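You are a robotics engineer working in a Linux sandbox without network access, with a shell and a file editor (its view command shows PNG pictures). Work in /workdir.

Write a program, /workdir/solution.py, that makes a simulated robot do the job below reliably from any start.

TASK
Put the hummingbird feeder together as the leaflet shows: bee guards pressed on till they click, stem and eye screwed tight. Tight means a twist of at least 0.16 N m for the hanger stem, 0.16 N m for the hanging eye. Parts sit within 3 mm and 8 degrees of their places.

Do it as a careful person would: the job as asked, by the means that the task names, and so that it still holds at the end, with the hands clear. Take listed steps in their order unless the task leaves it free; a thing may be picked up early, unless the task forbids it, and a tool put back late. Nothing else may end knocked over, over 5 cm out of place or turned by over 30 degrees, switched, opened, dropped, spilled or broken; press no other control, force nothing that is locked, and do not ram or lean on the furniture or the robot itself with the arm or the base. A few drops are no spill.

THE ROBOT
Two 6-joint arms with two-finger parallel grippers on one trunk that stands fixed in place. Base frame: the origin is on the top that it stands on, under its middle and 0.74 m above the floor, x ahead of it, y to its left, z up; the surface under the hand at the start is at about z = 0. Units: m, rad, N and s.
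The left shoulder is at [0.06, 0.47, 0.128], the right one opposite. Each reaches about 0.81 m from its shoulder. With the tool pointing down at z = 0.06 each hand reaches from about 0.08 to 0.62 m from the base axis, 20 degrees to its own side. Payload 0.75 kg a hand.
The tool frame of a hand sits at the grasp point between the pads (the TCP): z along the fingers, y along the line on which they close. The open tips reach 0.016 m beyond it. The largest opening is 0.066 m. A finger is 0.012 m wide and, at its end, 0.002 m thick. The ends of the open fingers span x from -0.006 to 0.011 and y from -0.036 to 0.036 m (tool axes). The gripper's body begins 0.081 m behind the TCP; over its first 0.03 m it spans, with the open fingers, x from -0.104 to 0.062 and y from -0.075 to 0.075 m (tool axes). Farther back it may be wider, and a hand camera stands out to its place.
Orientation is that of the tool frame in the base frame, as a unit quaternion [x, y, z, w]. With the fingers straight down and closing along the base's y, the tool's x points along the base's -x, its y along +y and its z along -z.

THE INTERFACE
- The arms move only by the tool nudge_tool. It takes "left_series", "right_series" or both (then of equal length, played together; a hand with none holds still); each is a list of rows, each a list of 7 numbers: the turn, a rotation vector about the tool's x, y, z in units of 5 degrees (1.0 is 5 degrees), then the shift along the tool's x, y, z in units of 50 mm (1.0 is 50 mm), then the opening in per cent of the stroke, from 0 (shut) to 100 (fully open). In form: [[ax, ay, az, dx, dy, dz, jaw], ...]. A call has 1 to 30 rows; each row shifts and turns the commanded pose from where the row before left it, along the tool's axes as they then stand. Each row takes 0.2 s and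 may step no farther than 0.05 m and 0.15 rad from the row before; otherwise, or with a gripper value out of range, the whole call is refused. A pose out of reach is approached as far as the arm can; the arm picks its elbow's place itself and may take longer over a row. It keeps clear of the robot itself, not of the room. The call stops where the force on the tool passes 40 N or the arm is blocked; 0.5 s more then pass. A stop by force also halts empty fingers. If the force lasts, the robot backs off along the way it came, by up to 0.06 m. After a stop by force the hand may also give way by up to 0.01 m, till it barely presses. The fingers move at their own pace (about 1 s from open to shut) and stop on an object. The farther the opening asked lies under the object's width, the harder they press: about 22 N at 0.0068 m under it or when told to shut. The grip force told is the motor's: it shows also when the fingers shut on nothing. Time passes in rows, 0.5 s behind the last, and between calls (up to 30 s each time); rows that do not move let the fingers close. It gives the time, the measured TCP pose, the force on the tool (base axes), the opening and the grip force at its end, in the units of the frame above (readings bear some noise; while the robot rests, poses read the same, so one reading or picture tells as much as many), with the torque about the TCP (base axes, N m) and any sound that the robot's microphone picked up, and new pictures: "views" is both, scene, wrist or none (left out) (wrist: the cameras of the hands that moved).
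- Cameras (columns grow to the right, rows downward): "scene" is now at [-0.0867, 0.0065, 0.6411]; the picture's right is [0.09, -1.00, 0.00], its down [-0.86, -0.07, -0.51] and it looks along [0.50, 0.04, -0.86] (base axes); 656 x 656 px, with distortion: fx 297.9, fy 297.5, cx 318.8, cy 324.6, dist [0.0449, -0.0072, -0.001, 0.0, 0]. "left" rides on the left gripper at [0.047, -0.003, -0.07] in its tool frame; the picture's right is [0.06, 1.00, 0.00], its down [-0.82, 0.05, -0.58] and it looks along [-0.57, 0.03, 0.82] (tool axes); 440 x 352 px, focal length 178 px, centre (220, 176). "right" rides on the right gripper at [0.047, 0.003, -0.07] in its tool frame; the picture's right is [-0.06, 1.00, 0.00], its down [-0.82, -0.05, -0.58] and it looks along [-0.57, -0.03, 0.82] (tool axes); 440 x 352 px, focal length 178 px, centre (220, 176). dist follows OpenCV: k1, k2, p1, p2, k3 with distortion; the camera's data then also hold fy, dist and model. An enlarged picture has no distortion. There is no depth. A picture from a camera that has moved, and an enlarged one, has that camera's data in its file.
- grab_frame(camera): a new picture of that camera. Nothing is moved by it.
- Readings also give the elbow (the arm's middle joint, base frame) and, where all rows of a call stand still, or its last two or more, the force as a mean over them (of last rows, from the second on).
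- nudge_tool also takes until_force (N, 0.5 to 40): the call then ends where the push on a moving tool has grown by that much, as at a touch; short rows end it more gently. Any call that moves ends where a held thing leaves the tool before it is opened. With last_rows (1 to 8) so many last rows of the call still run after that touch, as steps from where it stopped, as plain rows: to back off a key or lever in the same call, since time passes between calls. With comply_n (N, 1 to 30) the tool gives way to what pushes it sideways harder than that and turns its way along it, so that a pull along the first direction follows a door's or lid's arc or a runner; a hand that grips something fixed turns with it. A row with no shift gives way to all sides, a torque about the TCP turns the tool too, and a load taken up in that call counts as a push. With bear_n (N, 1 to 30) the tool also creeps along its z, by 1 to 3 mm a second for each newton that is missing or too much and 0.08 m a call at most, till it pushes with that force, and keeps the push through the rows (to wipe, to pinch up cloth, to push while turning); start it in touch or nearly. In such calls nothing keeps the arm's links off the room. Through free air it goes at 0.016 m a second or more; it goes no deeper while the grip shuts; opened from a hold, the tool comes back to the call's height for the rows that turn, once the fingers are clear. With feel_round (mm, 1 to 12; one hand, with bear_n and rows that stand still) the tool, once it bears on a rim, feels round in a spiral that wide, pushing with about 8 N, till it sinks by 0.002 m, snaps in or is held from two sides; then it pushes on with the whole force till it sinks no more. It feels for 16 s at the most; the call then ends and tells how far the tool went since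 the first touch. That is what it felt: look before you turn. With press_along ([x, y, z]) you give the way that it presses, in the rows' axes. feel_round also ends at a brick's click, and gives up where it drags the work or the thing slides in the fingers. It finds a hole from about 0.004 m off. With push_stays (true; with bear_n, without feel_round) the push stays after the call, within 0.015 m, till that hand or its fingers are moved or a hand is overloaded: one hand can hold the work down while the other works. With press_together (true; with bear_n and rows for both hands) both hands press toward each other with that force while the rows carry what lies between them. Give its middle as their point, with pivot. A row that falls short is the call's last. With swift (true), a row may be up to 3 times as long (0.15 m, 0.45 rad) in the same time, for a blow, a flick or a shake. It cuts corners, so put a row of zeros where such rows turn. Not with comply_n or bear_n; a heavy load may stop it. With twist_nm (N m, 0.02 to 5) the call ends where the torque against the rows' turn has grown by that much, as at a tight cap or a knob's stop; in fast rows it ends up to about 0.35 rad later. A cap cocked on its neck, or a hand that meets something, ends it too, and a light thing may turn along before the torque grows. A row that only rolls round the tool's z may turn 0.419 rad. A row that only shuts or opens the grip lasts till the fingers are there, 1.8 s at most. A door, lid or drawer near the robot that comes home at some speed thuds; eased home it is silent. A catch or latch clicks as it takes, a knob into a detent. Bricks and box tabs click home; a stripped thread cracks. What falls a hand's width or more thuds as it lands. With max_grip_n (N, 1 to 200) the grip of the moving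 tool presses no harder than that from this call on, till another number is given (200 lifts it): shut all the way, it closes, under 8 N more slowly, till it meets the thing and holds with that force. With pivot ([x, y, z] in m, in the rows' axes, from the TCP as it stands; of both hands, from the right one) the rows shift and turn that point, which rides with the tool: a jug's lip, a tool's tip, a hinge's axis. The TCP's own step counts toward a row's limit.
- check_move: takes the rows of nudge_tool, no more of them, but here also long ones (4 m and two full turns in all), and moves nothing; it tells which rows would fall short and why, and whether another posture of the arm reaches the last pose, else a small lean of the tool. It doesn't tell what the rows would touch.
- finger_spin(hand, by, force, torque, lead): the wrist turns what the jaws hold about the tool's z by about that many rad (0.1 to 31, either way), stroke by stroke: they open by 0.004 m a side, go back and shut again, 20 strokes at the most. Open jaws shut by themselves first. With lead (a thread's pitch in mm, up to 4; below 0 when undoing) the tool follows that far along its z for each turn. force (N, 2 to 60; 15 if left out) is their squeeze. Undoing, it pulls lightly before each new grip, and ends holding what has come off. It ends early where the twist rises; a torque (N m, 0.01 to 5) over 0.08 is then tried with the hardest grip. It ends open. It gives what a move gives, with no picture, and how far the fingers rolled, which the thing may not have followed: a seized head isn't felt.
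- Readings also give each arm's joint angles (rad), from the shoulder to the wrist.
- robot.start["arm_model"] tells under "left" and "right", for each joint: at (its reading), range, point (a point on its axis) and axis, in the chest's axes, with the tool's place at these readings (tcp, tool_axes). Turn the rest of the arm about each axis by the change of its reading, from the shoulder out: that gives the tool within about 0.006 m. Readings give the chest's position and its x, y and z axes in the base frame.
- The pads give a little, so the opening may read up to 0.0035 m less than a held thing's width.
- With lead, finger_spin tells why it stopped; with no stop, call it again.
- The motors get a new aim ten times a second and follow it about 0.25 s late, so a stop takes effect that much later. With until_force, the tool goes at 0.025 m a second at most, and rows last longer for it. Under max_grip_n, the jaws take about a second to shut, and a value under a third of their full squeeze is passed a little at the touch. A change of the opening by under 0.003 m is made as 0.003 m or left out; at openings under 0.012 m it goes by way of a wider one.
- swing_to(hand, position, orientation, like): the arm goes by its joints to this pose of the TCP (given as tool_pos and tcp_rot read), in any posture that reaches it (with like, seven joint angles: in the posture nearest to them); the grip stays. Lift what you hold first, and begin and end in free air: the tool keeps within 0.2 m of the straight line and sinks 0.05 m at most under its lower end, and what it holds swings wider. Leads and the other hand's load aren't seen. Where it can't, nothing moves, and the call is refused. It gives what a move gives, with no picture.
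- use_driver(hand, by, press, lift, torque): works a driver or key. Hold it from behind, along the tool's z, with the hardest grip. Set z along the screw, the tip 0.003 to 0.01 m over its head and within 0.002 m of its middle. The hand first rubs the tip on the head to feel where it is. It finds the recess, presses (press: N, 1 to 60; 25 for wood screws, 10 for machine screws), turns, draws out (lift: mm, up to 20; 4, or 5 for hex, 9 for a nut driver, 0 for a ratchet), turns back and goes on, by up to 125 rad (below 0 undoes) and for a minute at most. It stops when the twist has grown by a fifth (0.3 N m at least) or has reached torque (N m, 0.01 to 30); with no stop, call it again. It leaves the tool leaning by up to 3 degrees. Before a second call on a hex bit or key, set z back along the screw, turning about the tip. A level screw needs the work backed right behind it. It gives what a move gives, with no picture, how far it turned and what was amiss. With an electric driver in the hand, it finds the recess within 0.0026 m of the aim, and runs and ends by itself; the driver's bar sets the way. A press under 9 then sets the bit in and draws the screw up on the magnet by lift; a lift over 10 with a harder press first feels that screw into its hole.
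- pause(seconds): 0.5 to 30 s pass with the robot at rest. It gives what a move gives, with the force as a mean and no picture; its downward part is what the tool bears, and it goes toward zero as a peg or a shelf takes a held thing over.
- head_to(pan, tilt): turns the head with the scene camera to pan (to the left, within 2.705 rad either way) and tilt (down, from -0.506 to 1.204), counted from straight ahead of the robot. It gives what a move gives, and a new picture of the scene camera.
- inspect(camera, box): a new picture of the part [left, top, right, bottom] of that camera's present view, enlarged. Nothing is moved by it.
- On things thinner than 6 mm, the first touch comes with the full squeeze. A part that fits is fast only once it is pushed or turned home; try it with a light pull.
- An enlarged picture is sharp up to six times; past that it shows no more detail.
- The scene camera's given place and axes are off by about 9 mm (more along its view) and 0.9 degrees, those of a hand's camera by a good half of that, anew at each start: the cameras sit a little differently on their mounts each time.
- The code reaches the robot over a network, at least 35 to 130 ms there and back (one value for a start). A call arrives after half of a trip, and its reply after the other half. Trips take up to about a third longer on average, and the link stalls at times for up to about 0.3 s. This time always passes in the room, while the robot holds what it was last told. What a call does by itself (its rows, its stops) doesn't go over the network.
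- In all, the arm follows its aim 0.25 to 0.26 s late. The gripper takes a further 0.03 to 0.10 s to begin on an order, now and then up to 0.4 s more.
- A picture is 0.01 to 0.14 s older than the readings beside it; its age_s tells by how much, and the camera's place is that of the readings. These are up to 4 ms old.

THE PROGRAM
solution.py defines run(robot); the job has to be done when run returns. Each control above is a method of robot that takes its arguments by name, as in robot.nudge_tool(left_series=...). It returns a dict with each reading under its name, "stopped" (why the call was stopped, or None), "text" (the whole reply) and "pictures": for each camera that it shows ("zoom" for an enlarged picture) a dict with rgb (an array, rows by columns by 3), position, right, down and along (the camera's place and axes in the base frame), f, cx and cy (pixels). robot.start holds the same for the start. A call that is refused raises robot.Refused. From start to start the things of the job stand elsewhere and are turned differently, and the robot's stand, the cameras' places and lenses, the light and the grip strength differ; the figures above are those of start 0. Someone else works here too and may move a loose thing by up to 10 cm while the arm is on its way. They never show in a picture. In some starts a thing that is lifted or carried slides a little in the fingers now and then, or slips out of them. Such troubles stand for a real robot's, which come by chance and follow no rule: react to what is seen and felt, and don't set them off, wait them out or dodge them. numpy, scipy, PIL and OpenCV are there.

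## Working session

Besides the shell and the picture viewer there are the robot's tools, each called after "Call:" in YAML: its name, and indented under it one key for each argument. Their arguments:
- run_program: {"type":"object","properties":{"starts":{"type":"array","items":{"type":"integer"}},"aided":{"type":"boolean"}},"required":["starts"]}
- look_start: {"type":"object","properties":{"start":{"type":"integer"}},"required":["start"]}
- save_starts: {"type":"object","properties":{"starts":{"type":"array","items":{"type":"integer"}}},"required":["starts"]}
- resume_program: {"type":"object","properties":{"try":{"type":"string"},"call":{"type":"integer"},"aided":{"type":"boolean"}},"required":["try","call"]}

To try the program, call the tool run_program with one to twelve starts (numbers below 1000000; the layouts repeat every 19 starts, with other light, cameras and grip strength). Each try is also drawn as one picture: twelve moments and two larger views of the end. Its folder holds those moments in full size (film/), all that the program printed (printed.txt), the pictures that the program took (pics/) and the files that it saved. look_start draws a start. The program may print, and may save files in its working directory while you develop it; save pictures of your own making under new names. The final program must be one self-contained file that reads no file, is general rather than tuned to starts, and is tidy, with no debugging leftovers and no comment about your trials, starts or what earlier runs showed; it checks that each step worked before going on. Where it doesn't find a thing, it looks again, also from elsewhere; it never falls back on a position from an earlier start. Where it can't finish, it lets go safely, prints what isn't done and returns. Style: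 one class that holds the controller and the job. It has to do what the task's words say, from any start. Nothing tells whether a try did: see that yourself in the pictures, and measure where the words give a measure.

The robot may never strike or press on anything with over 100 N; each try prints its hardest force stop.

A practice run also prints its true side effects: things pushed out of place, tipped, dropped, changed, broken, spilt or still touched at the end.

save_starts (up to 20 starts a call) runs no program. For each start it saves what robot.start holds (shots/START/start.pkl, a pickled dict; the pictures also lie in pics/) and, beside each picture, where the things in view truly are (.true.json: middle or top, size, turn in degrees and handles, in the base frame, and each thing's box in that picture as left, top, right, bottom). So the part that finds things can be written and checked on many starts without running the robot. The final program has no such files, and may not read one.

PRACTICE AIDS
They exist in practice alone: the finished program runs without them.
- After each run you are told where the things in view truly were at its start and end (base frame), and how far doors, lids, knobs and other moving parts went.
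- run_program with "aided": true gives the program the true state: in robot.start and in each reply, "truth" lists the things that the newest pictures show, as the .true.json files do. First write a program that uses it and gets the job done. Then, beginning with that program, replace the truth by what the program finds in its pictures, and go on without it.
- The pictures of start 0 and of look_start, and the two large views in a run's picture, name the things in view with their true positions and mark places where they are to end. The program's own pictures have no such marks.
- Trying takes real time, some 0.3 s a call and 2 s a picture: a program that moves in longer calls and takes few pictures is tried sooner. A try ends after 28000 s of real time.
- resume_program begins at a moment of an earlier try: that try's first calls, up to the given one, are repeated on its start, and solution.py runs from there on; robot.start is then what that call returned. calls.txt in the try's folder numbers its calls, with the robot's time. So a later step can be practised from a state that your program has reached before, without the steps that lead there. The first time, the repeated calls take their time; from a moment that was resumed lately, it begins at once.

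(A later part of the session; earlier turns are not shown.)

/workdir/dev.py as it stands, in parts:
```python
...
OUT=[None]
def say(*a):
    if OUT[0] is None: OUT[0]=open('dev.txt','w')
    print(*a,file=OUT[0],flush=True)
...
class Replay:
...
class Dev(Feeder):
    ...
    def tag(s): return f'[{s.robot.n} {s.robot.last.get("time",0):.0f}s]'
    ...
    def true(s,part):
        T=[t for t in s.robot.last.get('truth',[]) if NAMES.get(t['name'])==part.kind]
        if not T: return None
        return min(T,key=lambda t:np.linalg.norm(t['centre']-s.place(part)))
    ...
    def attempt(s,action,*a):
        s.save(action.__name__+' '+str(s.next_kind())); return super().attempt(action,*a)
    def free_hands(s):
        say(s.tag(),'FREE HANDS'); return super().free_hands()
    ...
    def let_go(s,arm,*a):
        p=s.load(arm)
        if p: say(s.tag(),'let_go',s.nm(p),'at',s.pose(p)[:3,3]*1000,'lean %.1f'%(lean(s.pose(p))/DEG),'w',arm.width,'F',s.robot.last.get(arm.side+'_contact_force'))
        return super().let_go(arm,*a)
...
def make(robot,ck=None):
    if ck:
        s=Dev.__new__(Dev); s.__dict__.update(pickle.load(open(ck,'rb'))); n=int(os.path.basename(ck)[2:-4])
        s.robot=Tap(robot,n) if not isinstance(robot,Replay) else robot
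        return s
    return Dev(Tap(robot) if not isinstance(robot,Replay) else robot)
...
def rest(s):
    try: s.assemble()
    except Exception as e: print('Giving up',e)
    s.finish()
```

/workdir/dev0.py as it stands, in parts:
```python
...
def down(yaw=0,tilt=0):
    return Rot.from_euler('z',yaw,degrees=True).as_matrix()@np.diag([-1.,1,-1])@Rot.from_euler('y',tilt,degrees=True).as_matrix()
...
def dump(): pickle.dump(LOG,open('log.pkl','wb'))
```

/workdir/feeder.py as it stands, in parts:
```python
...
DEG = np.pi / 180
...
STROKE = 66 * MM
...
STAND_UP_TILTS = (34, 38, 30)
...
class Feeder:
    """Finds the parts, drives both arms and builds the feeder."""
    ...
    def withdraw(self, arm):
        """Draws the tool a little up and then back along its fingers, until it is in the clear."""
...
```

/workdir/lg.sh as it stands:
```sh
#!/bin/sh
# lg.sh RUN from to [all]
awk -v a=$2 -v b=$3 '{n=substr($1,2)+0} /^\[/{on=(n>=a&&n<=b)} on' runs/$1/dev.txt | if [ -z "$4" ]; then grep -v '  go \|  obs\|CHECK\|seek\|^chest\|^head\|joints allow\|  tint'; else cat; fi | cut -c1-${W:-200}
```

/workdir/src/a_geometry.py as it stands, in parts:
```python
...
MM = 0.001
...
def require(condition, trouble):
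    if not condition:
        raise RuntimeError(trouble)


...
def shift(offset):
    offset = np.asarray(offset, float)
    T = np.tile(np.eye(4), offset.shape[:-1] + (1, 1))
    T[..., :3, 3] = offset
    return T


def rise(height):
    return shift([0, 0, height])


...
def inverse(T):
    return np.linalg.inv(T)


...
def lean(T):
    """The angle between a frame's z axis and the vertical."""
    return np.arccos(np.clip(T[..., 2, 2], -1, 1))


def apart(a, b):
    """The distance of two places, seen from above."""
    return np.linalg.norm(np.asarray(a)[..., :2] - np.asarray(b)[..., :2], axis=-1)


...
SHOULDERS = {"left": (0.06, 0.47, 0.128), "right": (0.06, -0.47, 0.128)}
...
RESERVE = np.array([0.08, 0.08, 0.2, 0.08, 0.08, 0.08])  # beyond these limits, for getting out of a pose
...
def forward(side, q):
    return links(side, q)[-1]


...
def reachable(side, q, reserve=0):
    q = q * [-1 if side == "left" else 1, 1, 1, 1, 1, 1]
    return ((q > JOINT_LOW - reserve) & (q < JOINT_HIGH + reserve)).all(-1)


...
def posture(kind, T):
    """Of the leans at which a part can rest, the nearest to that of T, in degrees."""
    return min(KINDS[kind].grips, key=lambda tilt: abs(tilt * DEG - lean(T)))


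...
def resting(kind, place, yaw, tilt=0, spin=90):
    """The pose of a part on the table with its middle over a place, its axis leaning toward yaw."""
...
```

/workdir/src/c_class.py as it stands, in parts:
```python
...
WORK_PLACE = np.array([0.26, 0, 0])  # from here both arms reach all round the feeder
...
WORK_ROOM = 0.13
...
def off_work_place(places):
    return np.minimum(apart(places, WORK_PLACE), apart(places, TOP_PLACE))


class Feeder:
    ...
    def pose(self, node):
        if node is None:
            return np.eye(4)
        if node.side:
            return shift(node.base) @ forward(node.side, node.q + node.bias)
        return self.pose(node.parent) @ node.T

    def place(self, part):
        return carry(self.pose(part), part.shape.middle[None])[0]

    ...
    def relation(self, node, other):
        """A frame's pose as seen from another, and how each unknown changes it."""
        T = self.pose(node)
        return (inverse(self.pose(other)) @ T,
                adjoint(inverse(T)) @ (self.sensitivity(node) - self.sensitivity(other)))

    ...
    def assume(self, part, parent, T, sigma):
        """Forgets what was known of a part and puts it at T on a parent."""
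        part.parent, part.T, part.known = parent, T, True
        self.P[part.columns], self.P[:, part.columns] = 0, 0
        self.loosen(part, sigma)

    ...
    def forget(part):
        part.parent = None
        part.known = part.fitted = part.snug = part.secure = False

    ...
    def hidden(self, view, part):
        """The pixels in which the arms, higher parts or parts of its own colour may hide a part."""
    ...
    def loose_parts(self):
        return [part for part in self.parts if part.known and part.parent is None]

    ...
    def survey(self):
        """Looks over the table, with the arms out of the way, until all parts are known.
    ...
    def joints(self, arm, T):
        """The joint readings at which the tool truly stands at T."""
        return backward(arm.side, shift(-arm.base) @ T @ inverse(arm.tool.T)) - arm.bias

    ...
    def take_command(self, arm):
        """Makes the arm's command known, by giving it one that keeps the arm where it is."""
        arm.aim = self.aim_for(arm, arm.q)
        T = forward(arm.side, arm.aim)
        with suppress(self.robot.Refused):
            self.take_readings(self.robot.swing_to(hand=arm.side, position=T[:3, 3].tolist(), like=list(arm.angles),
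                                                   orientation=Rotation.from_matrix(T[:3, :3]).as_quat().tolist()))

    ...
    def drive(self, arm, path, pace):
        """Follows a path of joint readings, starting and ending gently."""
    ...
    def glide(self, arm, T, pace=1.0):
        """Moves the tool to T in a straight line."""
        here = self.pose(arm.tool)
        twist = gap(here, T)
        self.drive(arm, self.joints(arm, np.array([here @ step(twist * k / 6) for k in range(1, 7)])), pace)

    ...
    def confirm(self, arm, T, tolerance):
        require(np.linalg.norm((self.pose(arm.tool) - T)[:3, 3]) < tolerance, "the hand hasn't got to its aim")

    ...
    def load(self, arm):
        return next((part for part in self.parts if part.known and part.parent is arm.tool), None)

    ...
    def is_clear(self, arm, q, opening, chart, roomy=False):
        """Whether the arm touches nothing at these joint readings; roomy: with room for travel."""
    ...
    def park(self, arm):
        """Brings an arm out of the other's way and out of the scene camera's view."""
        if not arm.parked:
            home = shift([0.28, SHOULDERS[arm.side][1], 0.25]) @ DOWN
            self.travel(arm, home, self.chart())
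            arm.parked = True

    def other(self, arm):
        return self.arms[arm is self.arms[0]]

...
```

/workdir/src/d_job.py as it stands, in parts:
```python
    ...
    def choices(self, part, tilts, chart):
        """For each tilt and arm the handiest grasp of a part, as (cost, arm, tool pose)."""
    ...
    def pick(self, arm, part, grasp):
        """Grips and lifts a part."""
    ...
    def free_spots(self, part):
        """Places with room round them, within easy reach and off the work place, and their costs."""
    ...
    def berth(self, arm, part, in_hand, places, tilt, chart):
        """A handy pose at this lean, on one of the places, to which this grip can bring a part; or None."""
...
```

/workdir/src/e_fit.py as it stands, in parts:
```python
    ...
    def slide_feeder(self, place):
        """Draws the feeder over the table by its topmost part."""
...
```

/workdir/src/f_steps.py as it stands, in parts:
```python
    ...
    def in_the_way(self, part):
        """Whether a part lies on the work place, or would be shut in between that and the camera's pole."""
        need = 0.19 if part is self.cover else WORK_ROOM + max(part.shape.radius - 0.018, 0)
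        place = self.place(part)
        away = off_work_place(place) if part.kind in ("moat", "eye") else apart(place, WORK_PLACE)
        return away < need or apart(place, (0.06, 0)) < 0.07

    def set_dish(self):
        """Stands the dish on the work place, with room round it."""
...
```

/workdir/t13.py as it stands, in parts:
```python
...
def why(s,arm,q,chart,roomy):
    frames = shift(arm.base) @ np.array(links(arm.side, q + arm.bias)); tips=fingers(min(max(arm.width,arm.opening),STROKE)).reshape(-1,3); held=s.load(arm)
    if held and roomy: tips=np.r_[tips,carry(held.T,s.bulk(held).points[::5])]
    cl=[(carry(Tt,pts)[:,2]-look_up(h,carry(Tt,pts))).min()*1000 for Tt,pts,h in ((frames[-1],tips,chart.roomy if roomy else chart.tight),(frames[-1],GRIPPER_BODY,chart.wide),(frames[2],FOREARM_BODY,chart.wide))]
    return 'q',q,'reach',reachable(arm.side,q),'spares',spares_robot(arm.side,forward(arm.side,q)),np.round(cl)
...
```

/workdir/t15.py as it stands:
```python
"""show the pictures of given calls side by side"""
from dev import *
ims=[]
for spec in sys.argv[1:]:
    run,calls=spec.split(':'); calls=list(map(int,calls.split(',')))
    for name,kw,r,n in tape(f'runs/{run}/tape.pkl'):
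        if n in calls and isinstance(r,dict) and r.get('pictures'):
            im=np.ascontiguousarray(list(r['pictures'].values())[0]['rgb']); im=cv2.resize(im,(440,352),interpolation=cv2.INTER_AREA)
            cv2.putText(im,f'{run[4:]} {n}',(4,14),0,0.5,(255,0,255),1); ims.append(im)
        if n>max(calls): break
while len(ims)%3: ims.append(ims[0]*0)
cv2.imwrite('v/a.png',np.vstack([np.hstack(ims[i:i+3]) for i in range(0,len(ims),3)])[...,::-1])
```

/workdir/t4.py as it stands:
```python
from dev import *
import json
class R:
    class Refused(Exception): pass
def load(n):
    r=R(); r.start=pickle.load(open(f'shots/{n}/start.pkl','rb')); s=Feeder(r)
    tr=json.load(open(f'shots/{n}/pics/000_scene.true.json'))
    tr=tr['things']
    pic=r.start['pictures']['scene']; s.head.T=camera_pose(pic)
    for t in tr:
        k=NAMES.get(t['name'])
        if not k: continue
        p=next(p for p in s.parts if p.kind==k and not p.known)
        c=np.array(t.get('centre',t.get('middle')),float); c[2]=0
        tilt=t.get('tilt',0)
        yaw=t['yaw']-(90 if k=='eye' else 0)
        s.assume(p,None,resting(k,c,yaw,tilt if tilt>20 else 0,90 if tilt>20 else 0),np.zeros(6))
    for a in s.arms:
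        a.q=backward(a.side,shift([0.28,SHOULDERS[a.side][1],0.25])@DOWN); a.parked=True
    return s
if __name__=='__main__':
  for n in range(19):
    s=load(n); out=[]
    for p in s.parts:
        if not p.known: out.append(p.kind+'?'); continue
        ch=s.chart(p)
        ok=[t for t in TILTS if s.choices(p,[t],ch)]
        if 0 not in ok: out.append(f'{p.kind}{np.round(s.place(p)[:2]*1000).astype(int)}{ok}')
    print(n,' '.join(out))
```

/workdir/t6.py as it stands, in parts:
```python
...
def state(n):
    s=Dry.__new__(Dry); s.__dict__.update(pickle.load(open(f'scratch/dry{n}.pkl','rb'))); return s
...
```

```bash
cd /workdir && cat t10.py t13.py && python3 - <<'E'
import sys; sys.argv=['x','']
from t6 import *
for n in (13,15):
    s=state(n); print(n,[(p.kind,np.round(s.place(p)[:2]*1000).astype(int).tolist(),posture(p.kind,s.pose(p))) for p in s.loose_parts()],[s.load(a) and s.load(a).kind for a in s.arms])
    for a in s.arms: print(a.side,a.q,a.parked)
    arm,T,chart=s.last_travel; print(arm.side,T[:3,3],s.joints(arm,T),s.pose(arm.tool)[:3,3],lean(T)/DEG,lean(s.pose(arm.tool))/DEG)
E
```

```text
from t6 import *
ims=[]
for n in map(int,sys.argv[1].split(',')):
    s=state(n); print(n,s.next_kind(),[(p.kind,tuple(int(v) for v in np.round(s.place(p)[:2]*1000))) for p in s.loose_parts() if not p.secure])
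    h=s.chart().tight; im=cv2.applyColorMap(np.clip(np.sqrt(h/0.12)*255,0,255).astype(np.uint8),cv2.COLORMAP_JET)
    for p in s.loose_parts():
        if p.kind==s.next_kind(): cv2.circle(im,tuple(((s.place(p)[:2]-MAP_CORNER)/CELL).astype(int)),14,(255,255,255),1)
    im=np.ascontiguousarray(im[110:610,80:400].transpose(1,0,2)[::-1,::-1]); cv2.putText(im,str(n),(5,20),0,0.7,(255,255,255),2); ims.append(im)
while len(ims)%3: ims.append(ims[0]*0)
cv2.imwrite('v/a.png',np.vstack([np.hstack(ims[i:i+3]) for i in range(0,len(ims),3)]))
"""replay up to a failing travel and explain it"""
from dev import *
import dev,glob
dev.OUT[0]=open('/dev/null','w')
run,at=sys.argv[1],int(sys.argv[2])
n=max(k for k in (int(os.path.basename(p)[2:-4]) for p in glob.glob(f'runs/{run}/ck*.pkl')) if k<=at)
r=Replay('runs/'+run,n); s=make(r,f'runs/{run}/ck{n}.pkl'); Dev.save=lambda *a:None
def why(s,arm,q,chart,roomy):
    frames = shift(arm.base) @ np.array(links(arm.side, q + arm.bias)); tips=fingers(min(max(arm.width,arm.opening),STROKE)).reshape(-1,3); held=s.load(arm)
    if held and roomy: tips=np.r_[tips,carry(held.T,s.bulk(held).points[::5])]
    cl=[(carry(Tt,pts)[:,2]-look_up(h,carry(Tt,pts))).min()*1000 for Tt,pts,h in ((frames[-1],tips,chart.roomy if roomy else chart.tight),(frames[-1],GRIPPER_BODY,chart.wide),(frames[2],FOREARM_BODY,chart.wide))]
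    return 'q',q,'reach',reachable(arm.side,q),'spares',spares_robot(arm.side,forward(arm.side,q)),np.round(cl)
def travel(s,arm,T,chart):
    try: Feeder.travel(s,arm,T,chart)
    except RuntimeError as e:
        if s.robot.n>=at:
            print(s.robot.n,e,arm.side,'from',s.pose(arm.tool)[:3,3]*1000,'to',T[:3,3]*1000,'load',s.load(arm) and s.load(arm).kind,[f.name for f in traceback.extract_stack()[-6:-1] if f.name!='f'])
            for nm,P in(('here',s.pose(arm.tool)),('goal',T)):
                for up in(0,0.016,0.03,0.06): print(' ',nm,up,*why(s,arm,s.joints(arm,rise(up)@P),chart,up>0))
            pickle.dump((s.__dict__|{'robot':None},arm.side,T),open('scratch/travel.pkl','wb'))
            raise End
        raise
Dev.travel=travel
try: s.assemble() if n>2 else s.attempt(s.survey)
except End as e: print(e)
13 [('cover', [260, 0], 0), ('moat', [225, 200], 0), ('eye', [326, 223], 104)] ['stem', None]
left [-0.47  0.95  0.73 -0.6   1.16  1.5 ] False
right [ 0.   -0.46  1.94  0.    1.66  0.  ] True
left [0.43 0.14 0.06] [-0.51  0.45  1.63 -0.71  0.97  1.6 ] [0.59 0.09 0.06] 145.09774495517266 142.57533434790088
15 [('cover', [225, 0], 0), ('moat', [102, -65], 0), ('eye', [490, 147], 104)] [None, None]
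left [-1.23  0.53  1.22 -0.    1.4  -0.35] False
right [ 0.   -0.46  1.94  0.    1.66  0.  ] True
left [0.26 0.   0.17] [-1.17  0.57  0.93  0.    1.65 -0.29] [0.22 0.   0.11] 180.0 180.0
```

```bash
cd /workdir && cat > ed.py <<'E'
A,B,C,D,E_,F=['/workdir/src/'+x for x in 'a_geometry.py b_vision.py c_class.py d_job.py e_fit.py f_steps.py'.split()]
def sub(path, old, new):
    t=open(path).read()
    assert t.count(old)==1, (path, old, t.count(old))
    open(path,'w').write(t.replace(old,new))
def between(path, a, b, new):
    t=open(path).read(); i=t.index(a); j=t.index(b,i+1) if b else len(t)
    open(path,'w').write(t[:i]+new+t[j:])
E
python3 - <<'E'
from ed import *
between(C,'    def travel(','    def park(','''    def way_to(self, arm, T, chart, leeway):
        """Joint readings that lead to a tool pose, over and round what is in the way; or None.
        Only within the leeway of its ends may the way be narrow."""
        shoulder, goal = np.array(SHOULDERS[arm.side]), self.joints(arm, T)
        ends, opening = forward(arm.side, np.array([arm.q, goal]))[:, :3, 3], max(arm.width, arm.opening)

        def detours(pose):
            inward = np.r_[shoulder[:2] - pose[:2, 3], 0] / apart(shoulder, pose[:3, 3])
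            offsets = [inward * pull + [ahead, 0, up] for up in (0, 0.03, 0.06, 0.1, 0.15)
                       for pull, ahead in ((0, 0), (0.06, 0), (0.14, 0), (0, 0.1), (0, -0.08))]
            q = self.joints(arm, shift(offsets) @ pose)
            return q[reachable(arm.side, q, RESERVE)]

        def between(a, b):
            return np.linspace(a, b, int(abs((b - a) * [1, 1, 1, 0.5, 0.5, 0.3]).max() / 0.025) + 2)

        def is_free(a, b):
            path = between(a, b)
            away = cdist(forward(arm.side, path)[:, :3, 3], ends).min(1)
            return (self.is_clear(arm, path[away > leeway], opening, chart, True).all()
                    and self.is_clear(arm, path[away > 0.004], opening, chart).all())

        outs = [arm.q] + [q for q in detours(self.pose(arm.tool)) if is_free(arm.q, q)]
        ins = [q for q in detours(T) if is_free(q, goal)]
        ways = sorted(([arm.q, a, b, goal] for a in outs for b in ins),
                      key=lambda way: np.linalg.norm(np.diff(way, axis=0), axis=1).sum())
        return next((np.vstack(list(map(between, way, way[1:]))) for way in ways if is_free(*way[1:3])), None)

    def travel(self, arm, T, chart):
        ways = (self.way_to(arm, T, chart, leeway) for leeway in (0.015, 0.035, 0.06))
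        way = next((way for way in ways if way is not None), None)
        require(way is not None, "there is no free way")
        arm.parked = False
        self.drive(arm, way, pace=0.8 if self.load(arm) else 1.0)
        self.confirm(arm, T, 20 * MM)

''')
between(D,'    def fetch(',None,'''    def make_room(self, part):
        """Draws the feeder away from a part that lies close by it.  False if that wouldn't help."""
        away = (WORK_PLACE - self.place(part)) * [1, 1, 0]
        place, here = WORK_PLACE + 0.04 * away / np.linalg.norm(away), self.place(self.cover)
        helps = self.cover.fitted and apart(here, self.place(part)) < 0.18 and apart(here, place) > 0.015
        if helps:
            self.slide_feeder(place)
        return helps

    def fetch(self, kind):
        """Picks up a part of this kind upright, with the fingers straight down.  Gives the arm."""
        for _ in range(8):
            parts = [part for part in self.loose_parts() if part.kind == kind]
            direct = [choice + (part,) for part in parts if posture(kind, self.pose(part)) == 0
                      for choice in self.choices(part, [0], self.chart(part))]
            if direct:
                _, arm, grasp, part = min(direct, key=lambda choice: choice[0])
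                self.pick(arm, part, grasp)
                return arm
            neighbours = [other for other in self.loose_parts() if other.kind != kind and not other.secure
                          and any(apart(self.place(other), self.place(part)) < 0.1 for part in parts)]
            if not (any(map(self.relay, parts + neighbours)) or any(map(self.make_room, parts))):
                break
        raise RuntimeError(f"no {kind} can be gripped")
''')
between(F,'    def in_the_way(','    def set_dish(','''    def in_the_way(self, part):
        """Whether a part lies on the work place, or would be shut in between that and the camera's pole."""
        need = 0.19 if part is self.cover else WORK_ROOM + max(part.shape.radius - 0.018, 0)
        place = self.place(part)
        if part.kind in ("moat", "eye"):
            return off_work_place(place) < need or apart(place, (0.06, 0)) < 0.1
        return apart(place, WORK_PLACE) < need or apart(place, (0.06, 0)) < 0.07

''')
E
./mk.sh && time ./dry.sh 13,15,19,20,21,22,23,24,25,26 27,28,29,30,31,32,33,34,35,36 400
```

```text
13 16s flowerr flowerr guardr moatl dishl guardr guardl steml_96 steml rolls2.3 slide eyel rolls5.5
15 16s flowerl flowerl guardr moatr dishl steml_96 steml rolls2.2 slide eyel rolls5.5
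19 5s dishl flowerr [Setback: no flower can be gripped @flower] [Setback: no flower can be gripped @flower] 
20 16s flowerl guardl eyel_104 dishl steml_96 steml rolls2.4 slide eyel rolls5.5
21 13s guardl dishl flowerl steml rolls2.3 slide eyel rolls5.5
22 6s flowerl guardl guardl dishl [Setback: no flower can be gripped @flower] [Setback: no flower can be gripped @flower] 
23 15s guardr guardr moatl eyer dishl flowerl flowerr steml rolls2.1 slide rolls5.5
24 17s flowerl flowerl guardr guardr guardr eyer_104 dishl guardr steml rolls2.2 slide eyer rolls5.5
25 15s flowerl flowerr dishr guardl steml_96 steml rolls2.3 slide eyel rolls5.5
26 15s flowerr flowerr guardl guardl dishl flowerr steml_96 steml rolls2.2 slide moatl eyer rolls5.5
27 15s flowerr moatr dishl stemr rolls2.4 slide eyel_104 eyel rolls5.5
28 14s flowerl moatr dishr steml rolls2.5 slide eyel rolls5.5
29 14s guardl steml_96 eyer_104 dishl flowerr steml rolls2.3 slide moatr eyer rolls5.5
30 14s guardl dishr flowerl guardr steml_96 steml rolls2.3 slide eyer_104 eyer rolls5.5
31 13s guardr dishr flowerr flowerl stemr rolls2.3 slide eyer rolls5.5
32 16s flowerr flowerr guardr moatl dishl flowerr guardr guardl steml_96 steml rolls2.0 slide eyel rolls5.5
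33 18s flowerr guardr moatr dishl flowerr flowerl guardr guardr steml_96 steml rolls1.8 slide eyel_104 eyel rolls5.5
34 15s flowerl flowerl guardr moatr dishl steml_96 steml rolls1.8 slide eyel rolls5.5
35 14s flowerl stemr eyer dishl flowerr guardr rolls1.9 slide moatl rolls5.5
36 12s guardr guardr dishr flowerr guardl steml rolls2.6 slide [Setback: no eye can be gripped @eye] [Setback: no eye can be gripped @eye] 
real	2m28.552s
user	4m43.927s
sys	0m0.516s
```

```bash
cd /workdir && python3 t10.py 19,22,36
```

```text
19 flower [('flower', (5, -105)), ('guard', (449, -198)), ('guard', (477, 130)), ('guard', (431, 144)), ('guard', (282, -190)), ('guard', (424, -94)), ('stem', (604, 112)), ('moat', (518, 34)), ('eye', (370, -347))]
22 flower [('flower', (-35, -222)), ('guard', (275, 325)), ('guard', (410, -249)), ('guard', (225, 275)), ('guard', (288, -354)), ('guard', (46, -121)), ('stem', (550, 254)), ('moat', (421, -37)), ('eye', (238, -210))]
36 eye [('eye', (615, 99))]
```

```bash
cd /workdir && cat >> dev.py <<'E'

def begin(s):
    for a in s.arms: s.take_command(a)
    s.attempt(s.survey)
    for a in s.arms[::-1]: s.attempt(s.calibrate,a)
def drop(s,part,tilt,h):
    spots,costs=s.free_spots(part); chart=s.chart(part)
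    for _,arm,grasp in s.choices(part,STAND_UP_TILTS,chart):
        r=s.berth(arm,part,inverse(grasp)@s.pose(part),(spots+[0,0,h],costs),tilt,chart)
        if r is None: continue
        s.pick(arm,part,grasp)
        s.travel(arm,rise(0.03)@r@inverse(part.T),s.chart()); s.glide(arm,r@inverse(part.T))
        s.assume(part,None,resting(part.kind,s.place(part)*[1,1,0],0),np.zeros(6)); at=s.place(part)
        s.let_go(arm,STROKE); s.withdraw(arm); s.forget(part); s.survey(); t=s.true(part)
        say(s.tag(),'DROPPED',part.kind,tilt,h,'at',at*1000,'->',t['centre'],t['tilt'],'seen',posture(part.kind,part.T))
        return
    say('NO DROP',part.kind,tilt,h)
def scramble(s,plan):
    for kind,drops in plan.items():
        for part,(tilt,h) in zip([p for p in s.parts if p.kind==kind],drops):
            try: drop(s,part,tilt,h)
            except Exception as e:
                say('DROP FAILED',repr(e)); s.attempt(lambda:(s.free_hands(),s.survey()))
E
cat > solution.py <<'E'
import sys; sys.path.insert(0,'/workdir')
from dev import *
def run(robot):
    s=make(robot); begin(s)
    scramble(s,{'flower':[(114,0.05),(114,0.06),(105,0.035),(90,0.004)],'guard':[(90,0.02),(110,0.05),(60,0.03),(90,0.08),(100,0.035)]})
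    rest(s)
E
```

```text
(no output)
```

Call:
run_program:
  starts: [3,4]
  aided: true

```text
start 3: the program ran to its end; ended at 599 s after 357 calls; force stops 0; side effects: none; picture: runs/025_start3/film.png
truly, at the start (base frame, m): feeder dish middle [0.332, 0.174, 0.032], turned 123.0 degrees; feeder cover middle [0.447, 0.443, 0.014], turned -89.0 degrees; feeder flower middle [0.368, -0.161, 0.008], turned -20.0 degrees; feeder flower middle [0.469, -0.318, 0.008], turned 38.0 degrees; feeder flower middle [0.061, -0.246, 0.008], turned 102.0 degrees; feeder flower middle [0.208, -0.28, 0.008], turned -76.0 degrees; feeder flower middle [0.264, -0.06, 0.008], turned 2.0 degrees; ant moat middle [0.454, -0.01, 0.012], turned -33.0 degrees; bee guard middle [0.216, -0.031, 0.008], turned -165.0 degrees; bee guard middle [0.41, -0.249, 0.008], turned -168.0 degrees; bee guard middle [0.262, 0.018, 0.008], turned -74.0 degrees; bee guard middle [0.288, -0.354, 0.008], turned -94.0 degrees; bee guard middle [0.046, -0.121, 0.008], turned 98.0 degrees; hanger stem middle [0.55, 0.254, 0.01], turned -55.0 degrees; hanging eye middle [0.238, -0.21, 0.008], turned 59.0 degrees; hummingbird feeder leaflet middle [0.623, -0.234, 0.133], turned -85.0 degrees
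truly, at the end (base frame, m): feeder dish middle [0.264, 0.002, 0.032], turned 123.0 degrees; feeder cover middle [0.264, 0.002, 0.044], turned 127.0 degrees; feeder flower middle [0.361, -0.12, 0.008], turned 35.0 degrees; feeder flower middle [0.312, -0.03, 0.042], turned -16.0 degrees; feeder flower middle [0.061, -0.246, 0.008], turned 102.0 degrees; feeder flower middle [0.248, -0.053, 0.042], turned -88.0 degrees; feeder flower middle [0.421, -0.15, 0.008], turned 59.0 degrees; ant moat middle [0.454, -0.01, 0.012], turned -33.0 degrees; bee guard middle [0.422, -0.213, 0.008], turned 170.0 degrees; bee guard middle [0.382, -0.22, 0.008], turned -133.0 degrees; bee guard middle [0.34, -0.212, 0.008], turned -107.0 degrees; bee guard middle [0.423, -0.282, 0.008], turned -172.0 degrees; bee guard middle [0.233, -0.238, 0.008], turned -79.0 degrees; hanger stem middle [0.554, 0.256, 0.01], turned 22.0 degrees; hanging eye middle [0.238, -0.21, 0.008], turned 59.0 degrees; hummingbird feeder leaflet middle [0.623, -0.234, 0.133], turned -85.0 degrees
Setback: the flower isn't as it was seen
Setback: the flower isn't as it was seen
Setback: the flower isn't as it was seen
Setback: the flower isn't as it was seen
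Setback: the flower isn't as it was seen
Setback: the flower isn't as it was seen
Setback: the flower isn't as it was seen
Setback: the flower isn't as it was seen
Setback: the flower isn't as it was seen
Setback: the flower isn't as it was seen
Setback: the flower isn't as it was seen
Giving up too many setbacks
Not done: flower, flower, flower, guard, guard, guard, guard, guard, stem, moat, eye

start 4: the program crashed; ended at 174 s after 93 calls; force stops 0; side effects: none; picture: runs/025_start4/film.png
truly, at the start (base frame, m): feeder dish middle [0.342, 0.068, 0.032], turned -96.0 degrees; feeder cover middle [0.335, 0.406, 0.014], turned 160.0 degrees; feeder flower middle [0.192, 0.23, 0.008], turned 14.0 degrees; feeder flower middle [0.197, -0.169, 0.008], turned 5.0 degrees; feeder flower middle [0.053, 0.077, 0.008], turned -123.0 degrees; feeder flower middle [0.132, -0.256, 0.008], turned -159.0 degrees; feeder flower middle [0.37, -0.168, 0.008], turned 30.0 degrees; ant moat middle [0.166, 0.072, 0.012], turned -178.0 degrees; bee guard middle [0.516, 0.115, 0.008], turned -131.0 degrees; bee guard middle [0.307, -0.153, 0.008], turned -50.0 degrees; bee guard middle [0.239, -0.101, 0.008], turned -51.0 degrees; bee guard middle [0.287, -0.088, 0.008], turned 31.0 degrees; bee guard middle [0.368, -0.087, 0.008], turned 130.0 degrees; hanger stem middle [0.568, 0.226, 0.01], turned 150.0 degrees; hanging eye middle [0.122, -0.16, 0.008], turned 43.0 degrees; hummingbird feeder leaflet middle [0.538, -0.256, 0.133], turned -94.0 degrees
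truly, at the end (base frame, m): feeder dish middle [0.342, 0.068, 0.032], turned -96.0 degrees; feeder cover middle [0.335, 0.406, 0.014], turned 160.0 degrees; feeder flower middle [0.238, 0.223, 0.008], turned -11.0 degrees; feeder flower middle [0.199, -0.206, 0.008], turned -124.0 degrees; feeder flower middle [0.053, 0.077, 0.008], turned -123.0 degrees; feeder flower middle [0.132, -0.256, 0.008], turned -159.0 degrees; feeder flower middle [0.355, -0.285, 0.008], turned 124.0 degrees; ant moat middle [0.166, 0.072, 0.012], turned -178.0 degrees; bee guard middle [0.516, 0.115, 0.008], turned -131.0 degrees; bee guard middle [0.307, -0.153, 0.008], turned -50.0 degrees; bee guard middle [0.239, -0.101, 0.008], turned -51.0 degrees; bee guard middle [0.287, -0.088, 0.008], turned 31.0 degrees; bee guard middle [0.368, -0.087, 0.008], turned 130.0 degrees; hanger stem middle [0.568, 0.226, 0.01], turned 150.0 degrees; hanging eye middle [0.122, -0.16, 0.008], turned 43.0 degrees; hummingbird feeder leaflet middle [0.538, -0.256, 0.133], turned -94.0 degrees
Setback: there is no free way
Setback: there is no free way
Setback: there is no free way
Setback: there is no free way
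Setback: there is no free way
Setback: there is no free way
Setback: there is no free way
Setback: there is no free way
Setback: there is no free way
Setback: there is no free way
Traceback (most recent call last):
  File "/workdir/dev.py", line 174, in scramble
    try: drop(s,part,tilt,h)
         ~~~~^^^^^^^^^^^^^^^
  File "/workdir/dev.py", line 167, in drop
    s.let_go(arm,STROKE); s.withdraw(arm); s.forget(part); s.survey(); t=s.true(part)
                                                           ~~~~~~~~^^
  File "/workdir/dev.py", line 131, in f
    try: r=getattr(super(Dev,s),name)(*a,**k)
           ~~~~~~~~~~~~~~~~~~~~~~~~~~^^^^^^^^
  File "/workdir/feeder.py", line 947, in survey
    self.park(arm)
    ~~~~~~~~~^^^^^
  File "/workdir/feeder.py", line 1197, in park
    self.travel(arm, home, self.chart())
    ~~~~~~~~~~~^^^^^^^^^^^^^^^^^^^^^^^^^
  File "/workdir/feeder.py", line 1188, in travel
    require(way is not None, "there is no free way")
    ~~~~~~~^^^^^^^^^^^^^^^^^^^^^^^^^^^^^^^^^^^^^^^^^
  File "/workdir/feeder.py", line 23, in require
    raise RuntimeError(trouble)
RuntimeError: there is no free way

During handling of the above exception, another exception occurred:

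Traceback (most recent call last):
  File "solution.py", line 5, in run
    scramble(s,{'flower':[(114,0.05),(114,0.06),(105,0.035),(90,0.004)],'guard':[(90,0.02),(110,0.05),(60,0.03),(90,0.08),(100,0.035)]})
    ~~~~~~~~^^^^^^^^^^^^^^^^^^^^^^^^^^^^^^^^^^^^^^^^^^^^^^^^^^^^^^^^^^^^^^^^^^^^^^^^^^^^^^^^^^^^^^^^^^^^^^^^^^^^^^^^^^^^^^^^^^^^^^^^^^^^
  File "/workdir/dev.py", line 176, in scramble
    say('DROP FAILED',repr(e)); s.attempt(lambda:(s.free_hands(),s.survey()))
                                ~~~~~~~~~^^^^^^^^^^^^^^^^^^^^^^^^^^^^^^^^^^^^
  File "/workdir/dev.py", line 98, in attempt
    s.save(action.__name__+' '+str(s.next_kind())); return super().attempt(action,*a)
                                                           ~~~~~~~~~~~~~~~^^^^^^^^^^^
  File "/workdir/feeder.py", line 1653, in attempt
    raise RuntimeError("too many setbacks")
RuntimeError: too many setbacks
```

```bash
cd /workdir; grep -h 'DROP\|recog\|RAISED' runs/025_start3/dev.txt | cut -c1-220; echo; ./lg.sh 025_start4 30 95 | cut -c1-200 | head -60
```

```text
[36 78s]   recog flower2 0:1.00/0 0:1.00/0 now 0 true 0
[52 102s] DROPPED flower 114 0.05 at [ 375.13 -148.62    7.25] -> [0.361, -0.12, 0.008] 180 seen 0
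[54 109s]   recog flower3 0:0.99/1 0:0.99/1 now 0 true 0
[70 132s] DROPPED flower 114 0.06 at [ 424.94 -174.06    7.25] -> [0.421, -0.15, 0.008] 180 seen 0
[72 139s]   recog flower4 0:1.00/0 0:1.00/0 now 0 true 0
[91 166s] DROPPED flower 105 0.035 at [ 426.4  -350.56    7.25] -> [0.418, -0.311, 0.008] 0 seen 0
[93 173s]   recog flower5 0:1.00/1 0:1.00/1 now 0 true 0
[114 199s] DROPPED flower 90 0.004 at [ 325.79 -273.22    7.25] -> [0.32, -0.287, 0.008] 0 seen 0
[116 208s]   recog guard7 0:0.97/1 0:0.97/1 now 0 true 0
[128 232s] DROPPED guard 90 0.02 at [ 375.46 -223.07    8.  ] -> [0.382, -0.22, 0.008] 90 seen 0
[130 237s]   recog guard8 0:0.97/1 0:0.97/1 now 0 true 0
[142 260s] DROPPED guard 110 0.05 at [ 324.52 -200.09    8.  ] -> [0.34, -0.212, 0.008] 0 seen 0
[144 265s]   recog guard9 0:0.97/1 0:0.97/1 now 0 true 0
[156 286s] DROPPED guard 60 0.03 at [ 451.35 -225.15    8.  ] -> [0.422, -0.213, 0.008] 90 seen 90
[158 291s]   recog guard10 0:0.97/1 0:0.97/1 now 0 true 0
[170 314s] DROPPED guard 90 0.08 at [ 302.18 -398.75    8.  ] -> [0.423, -0.282, 0.008] 90 seen 90
[172 318s]   recog guard11 0:1.00/0 0:1.00/0 now 0 true 0
[186 347s] DROPPED guard 100 0.035 at [ 176.36 -250.07    8.  ] -> [0.233, -0.238, 0.008] 180 seen 0
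[188 351s]   recog dish0 0:0.99/2 0:0.99/2 now 0 true 0
[201 371s]   recog cover1 0:0.95/20 0:0.95/12 0:0.95/20 now 0 true 0
[203 372s]   recog cover1 0:0.94/5 0:0.94/5 now 0 true 0
[229 413s]   recog flower5 0:0.77/2 0:0.78/1 90:0.22/0 180:0.30/0 0:0.77/2 now 0 true 0
[247 435s]   recog flower2 0:0.29/5 0:0.29/1 90:0.14/0 180:0.73/2 180:0.73/2 now 180 true 180
[247 435s] pick RAISED RuntimeError("the flower isn't as it was seen") 
[255 447s]   recog flower4 0:0.73/1 0:0.74/1 90:0.16/0 180:0.36/0 0:0.73/1 now 0 true 0
[270 467s]   recog flower3 0:0.08/14 0:0.14/0 90:0.07/0 180:0.69/2 180:0.69/2 now 180 true 180
[270 467s] pick RAISED RuntimeError("the flower isn't as it was seen") 
[278 482s]   recog flower2 180:0.33/5 0:0.23/0 90:0.08/0 180:0.26/3 180:0.33/5 now 180 true 180
[278 482s] pick RAISED RuntimeError("the flower isn't as it was seen") 
[289 497s]   recog flower2 0:0.19/20 0:0.25/0 90:0.09/0 180:0.70/2 180:0.70/2 now 180 true 180
[289 497s] pick RAISED RuntimeError("the flower isn't as it was seen") 
[297 511s]   recog flower2 180:0.26/4 0:0.18/0 90:0.08/0 180:0.26/4 180:0.26/4 now 180 true 180
[297 511s] pick RAISED RuntimeError("the flower isn't as it was seen") 
[308 525s]   recog flower2 0:0.29/12 0:0.19/0 90:0.10/0 180:0.84/1 180:0.84/1 now 180 true 180
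[308 525s] pick RAISED RuntimeError("the flower isn't as it was seen") 
[316 538s]   recog flower2 180:0.41/6 0:0.25/0 90:0.12/0 180:0.31/4 180:0.41/6 now 180 true 180
[316 538s] pick RAISED RuntimeError("the flower isn't as it was seen") 
[327 551s]   recog flower2 0:0.29/4 0:0.29/0 90:0.18/0 180:0.76/1 180:0.76/1 now 180 true 180
[327 551s] pick RAISED RuntimeError("the flower isn't as it was seen") 
[335 564s]   recog flower2 180:0.35/5 0:0.24/0 90:0.10/0 180:0.32/4 180:0.35/5 now 180 true 180
[335 564s] pick RAISED RuntimeError("the flower isn't as it was seen") 
[346 579s]   recog flower2 0:0.28/12 0:0.19/0 90:0.17/0 180:0.82/1 180:0.82/1 now 180 true 180
[346 579s] pick RAISED RuntimeError("the flower isn't as it was seen") 
[354 591s]   recog flower2 180:0.38/5 0:0.23/0 90:0.08/0 180:0.34/4 180:0.38/5 now 180 true 180
[354 591s] pick RAISED RuntimeError("the flower isn't as it was seen") 

[33 63s] pick left flower2 [191 235  15]/142
[36 71s]   recog flower2 0:1.00/3 0:1.00/3 now 0 true 0
[38 74s]   grip flower2 w 32.5 N 32.6
[44 87s] withdraw left
[45 89s] survey
[50 96s] DROPPED flower 114 0.05 at [200.91 226.29   7.25] -> [0.238, 0.223, 0.008] 180 seen 0
NO DROP flower 114 0.06
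[50 96s] pick right flower4 [ 360 -165   16]/146
[52 104s]   recog flower4 0:1.00/0 0:1.00/0 now 0 true 0
[54 107s]   grip flower4 w 32.3 N 33.1
[60 122s] withdraw right
[61 124s] survey
[69 131s] DROPPED flower 105 0.035 at [ 349.68 -249.62    7.25] -> [0.355, -0.285, 0.008] 0 seen 0
[69 131s] pick right flower5 [ 199 -170   16]/146
[71 137s]   recog flower5 0:1.00/1 0:1.00/1 now 0 true 0
[75 142s]   grip flower5 w 32.5 N 32.9
[81 156s] withdraw right
[82 158s] survey
[82 158s] survey RAISED RuntimeError('there is no free way') 
DROP FAILED RuntimeError('there is no free way')
[82 158s] FREE HANDS
[83 160s] withdraw right
[84 161s] survey
[84 161s] survey RAISED RuntimeError('there is no free way') 
[84 161s] FREE HANDS
[85 162s] withdraw right
[85 162s] survey
[85 162s] survey RAISED RuntimeError('there is no free way') 
[85 162s] FREE HANDS
[86 164s] withdraw right
[86 164s] survey
[86 164s] survey RAISED RuntimeError('there is no free way') 
[86 164s] FREE HANDS
[87 165s] withdraw right
[87 165s] survey
[87 165s] survey RAISED RuntimeError('there is no free way') 
[87 165s] FREE HANDS
[88 166s] withdraw right
[88 166s] survey
[88 166s] survey RAISED RuntimeError('there is no free way') 
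[88 166s] FREE HANDS
[89 168s] withdraw right
[89 168s] survey
[89 168s] survey RAISED RuntimeError('there is no free way') 
[89 168s] FREE HANDS
[90 169s] withdraw right
[90 169s] survey
[90 169s] survey RAISED RuntimeError('there is no free way') 
[90 169s] FREE HANDS
[91 171s] withdraw right
[91 171s] survey
[91 171s] survey RAISED RuntimeError('there is no free way') 
[91 171s] FREE HANDS
[92 172s] withdraw right
[92 172s] survey
[92 172s] survey RAISED RuntimeError('there is no free way') 
[92 172s] FREE HANDS
[93 174s] withdraw right
[93 174s] survey
[93 174s] survey RAISED RuntimeError('there is no free way') 
```

```bash
cd /workdir && cp feeder.py scratch/feeder025.py && cat > t16.py <<'E'
from dev import *
import dev
dev.OUT[0]=open('/dev/null','w'); Dev.save=lambda *a:None
exec(open('t13.py').read().split("def why")[1].split("def travel")[0].join(["def why",""]))
s=make(Replay('runs/025_start4')); 
def travel(s,arm,T,chart):
    try: Feeder.travel(s,arm,T,chart)
    except RuntimeError as e:
        print(s.robot.n,e,arm.side,'from',s.pose(arm.tool)[:3,3]*1000,lean(s.pose(arm.tool))/DEG,'to',T[:3,3]*1000)
        for nm,P in(('here',s.pose(arm.tool)),('goal',T)):
            for up in(0,0.016,0.03,0.06): print(' ',nm,up,*why(s,arm,s.joints(arm,rise(up)@P),chart,up>0))
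        pickle.dump((s.__dict__|{'robot':None},arm.side,T),open('scratch/travel.pkl','wb'))
        raise End
Dev.travel=travel
try:
    begin(s); scramble(s,{'flower':[(114,0.05),(114,0.06),(105,0.035),(90,0.004)]})
except End as e: print(e)
E
python3 t16.py; ./lg.sh 025_start4 75 85 all | cut -c1-200
```

```text
82 there is no free way right from [ 346.53 -201.82  114.93] 124.39736819223704 to [ 280. -470.  250.]
  here 0 q [ 0.53  0.71  1.15  0.49  2.13 -2.5 ] reach False spares True [  99. -156. -112.]
  here 0.016 q [ 0.53  0.7   1.13  0.5   2.17 -2.48] reach False spares True [  81. -140.  -96.]
  here 0.03 q [ 0.53  0.68  1.1   0.51  2.2  -2.46] reach False spares True [  95. -126.  -82.]
  here 0.06 q [ 0.53  0.66  1.04  0.54  2.27 -2.4 ] reach False spares True [125. -96. -53.]
  goal 0 q [ 0.01 -0.45  1.93 -0.03  1.68  0.03] reach True spares True [234. 304. 195.]
  goal 0.016 q [ 0.01 -0.44  1.87 -0.03  1.73  0.03] reach True spares True [236. 320. 197.]
  goal 0.03 q [ 0.01 -0.43  1.81 -0.03  1.78  0.03] reach True spares True [250. 334. 193.]
  goal 0.06 q [ 0.01 -0.41  1.69 -0.03  1.87  0.03] reach True spares True [280. 364. 195.]

[75 142s]   grip flower5 w 32.5 N 32.9
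[76 142s]   obs right z3.5 flower5 True share 0.99/281 d [-0.25  0.25  0.08] [0.  0.3 0.2] err [-3.1  1.6 -0.7] tilt 0
[77 144s]   go r 4 [ 201 -173   53] e [ 0.4 -2.  -1.5] dq [-1  3 -1 -9  3 -2] F [-0.7, -0.8, -1.7]
[79 153s]   go r 38 [ 234 -201   58] e [ 2.  -0.4 -0.8] dq [-1  2 -5 -7 -1  5] F [-1.9, -1.8, 0.2]
[80 154s]   go r 3 [ 236 -200   30] e [3.2 0.4 1.6] dq [ -3   1 -12  -4   8   2] F [0.4, -0.2, 0.7]
[81 156s] withdraw right
[82 158s]   go r 9 [ 347 -202  115] e [ 2.3 -1.6 -2.2] dq [ -3  10 -10  -7   6   0] F [-2.7, -1.4, -0.2]
[82 158s] survey
[82 158s] survey RAISED RuntimeError('there is no free way') 
DROP FAILED RuntimeError('there is no free way')
[82 158s] CHECKPOINT <lambda> cover
[82 158s] FREE HANDS
[83 160s] withdraw right
[84 161s]   go r 2 [ 350 -201  125] e [ 2.7  1.1 -1.5] dq [  0  13 -20   0   6   0] F [-1.9, -1.0, -1.3]
[84 161s] survey
[84 161s] survey RAISED RuntimeError('there is no free way') 
[84 161s] FREE HANDS
[85 162s] withdraw right
[85 162s] survey
[85 162s] survey RAISED RuntimeError('there is no free way') 
[85 162s] FREE HANDS
```

```bash
cd /workdir && cat > t17.py <<'E'
"""collect the close-ups that recognise saw"""
from dev import *
import dev
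dev.OUT[0]=open('/dev/null','w'); Dev.save=lambda *a:None
s=make(Replay('runs/025_start3')); out=[]
old=Dev.recognise
def rec(s,view,part):
    try: return old(s,view,part)
    finally:
        T,J=s.relation(part,view.camera); t=s.true(part)
        out.append((s.robot.n,part.kind,t['tilt'],Record(**{**vars(view),'camera':None}),T,J@s.P@J.T,s.hidden(view,part),s.pose(view.camera)))
Dev.recognise=rec
try:
    begin(s); scramble(s,{'flower':[(114,0.05),(114,0.06),(105,0.035),(90,0.004)],'guard':[(90,0.02),(110,0.05),(60,0.03),(90,0.08),(100,0.035)]}); rest(s)
except End as e: print(e)
pickle.dump(out,open('scratch/recog.pkl','wb')); print(len(out))
E
time python3 t17.py 2>&1 | tail -3; python3 t15.py 025_start3:36,54,229,255,247,270,278,297,354
```

```text
Giving up too many setbacks
Not done: flower, flower, flower, guard, guard, guard, guard, guard, stem, moat, eye
25
real	0m49.795s
user	0m50.375s
sys	0m0.679s
```

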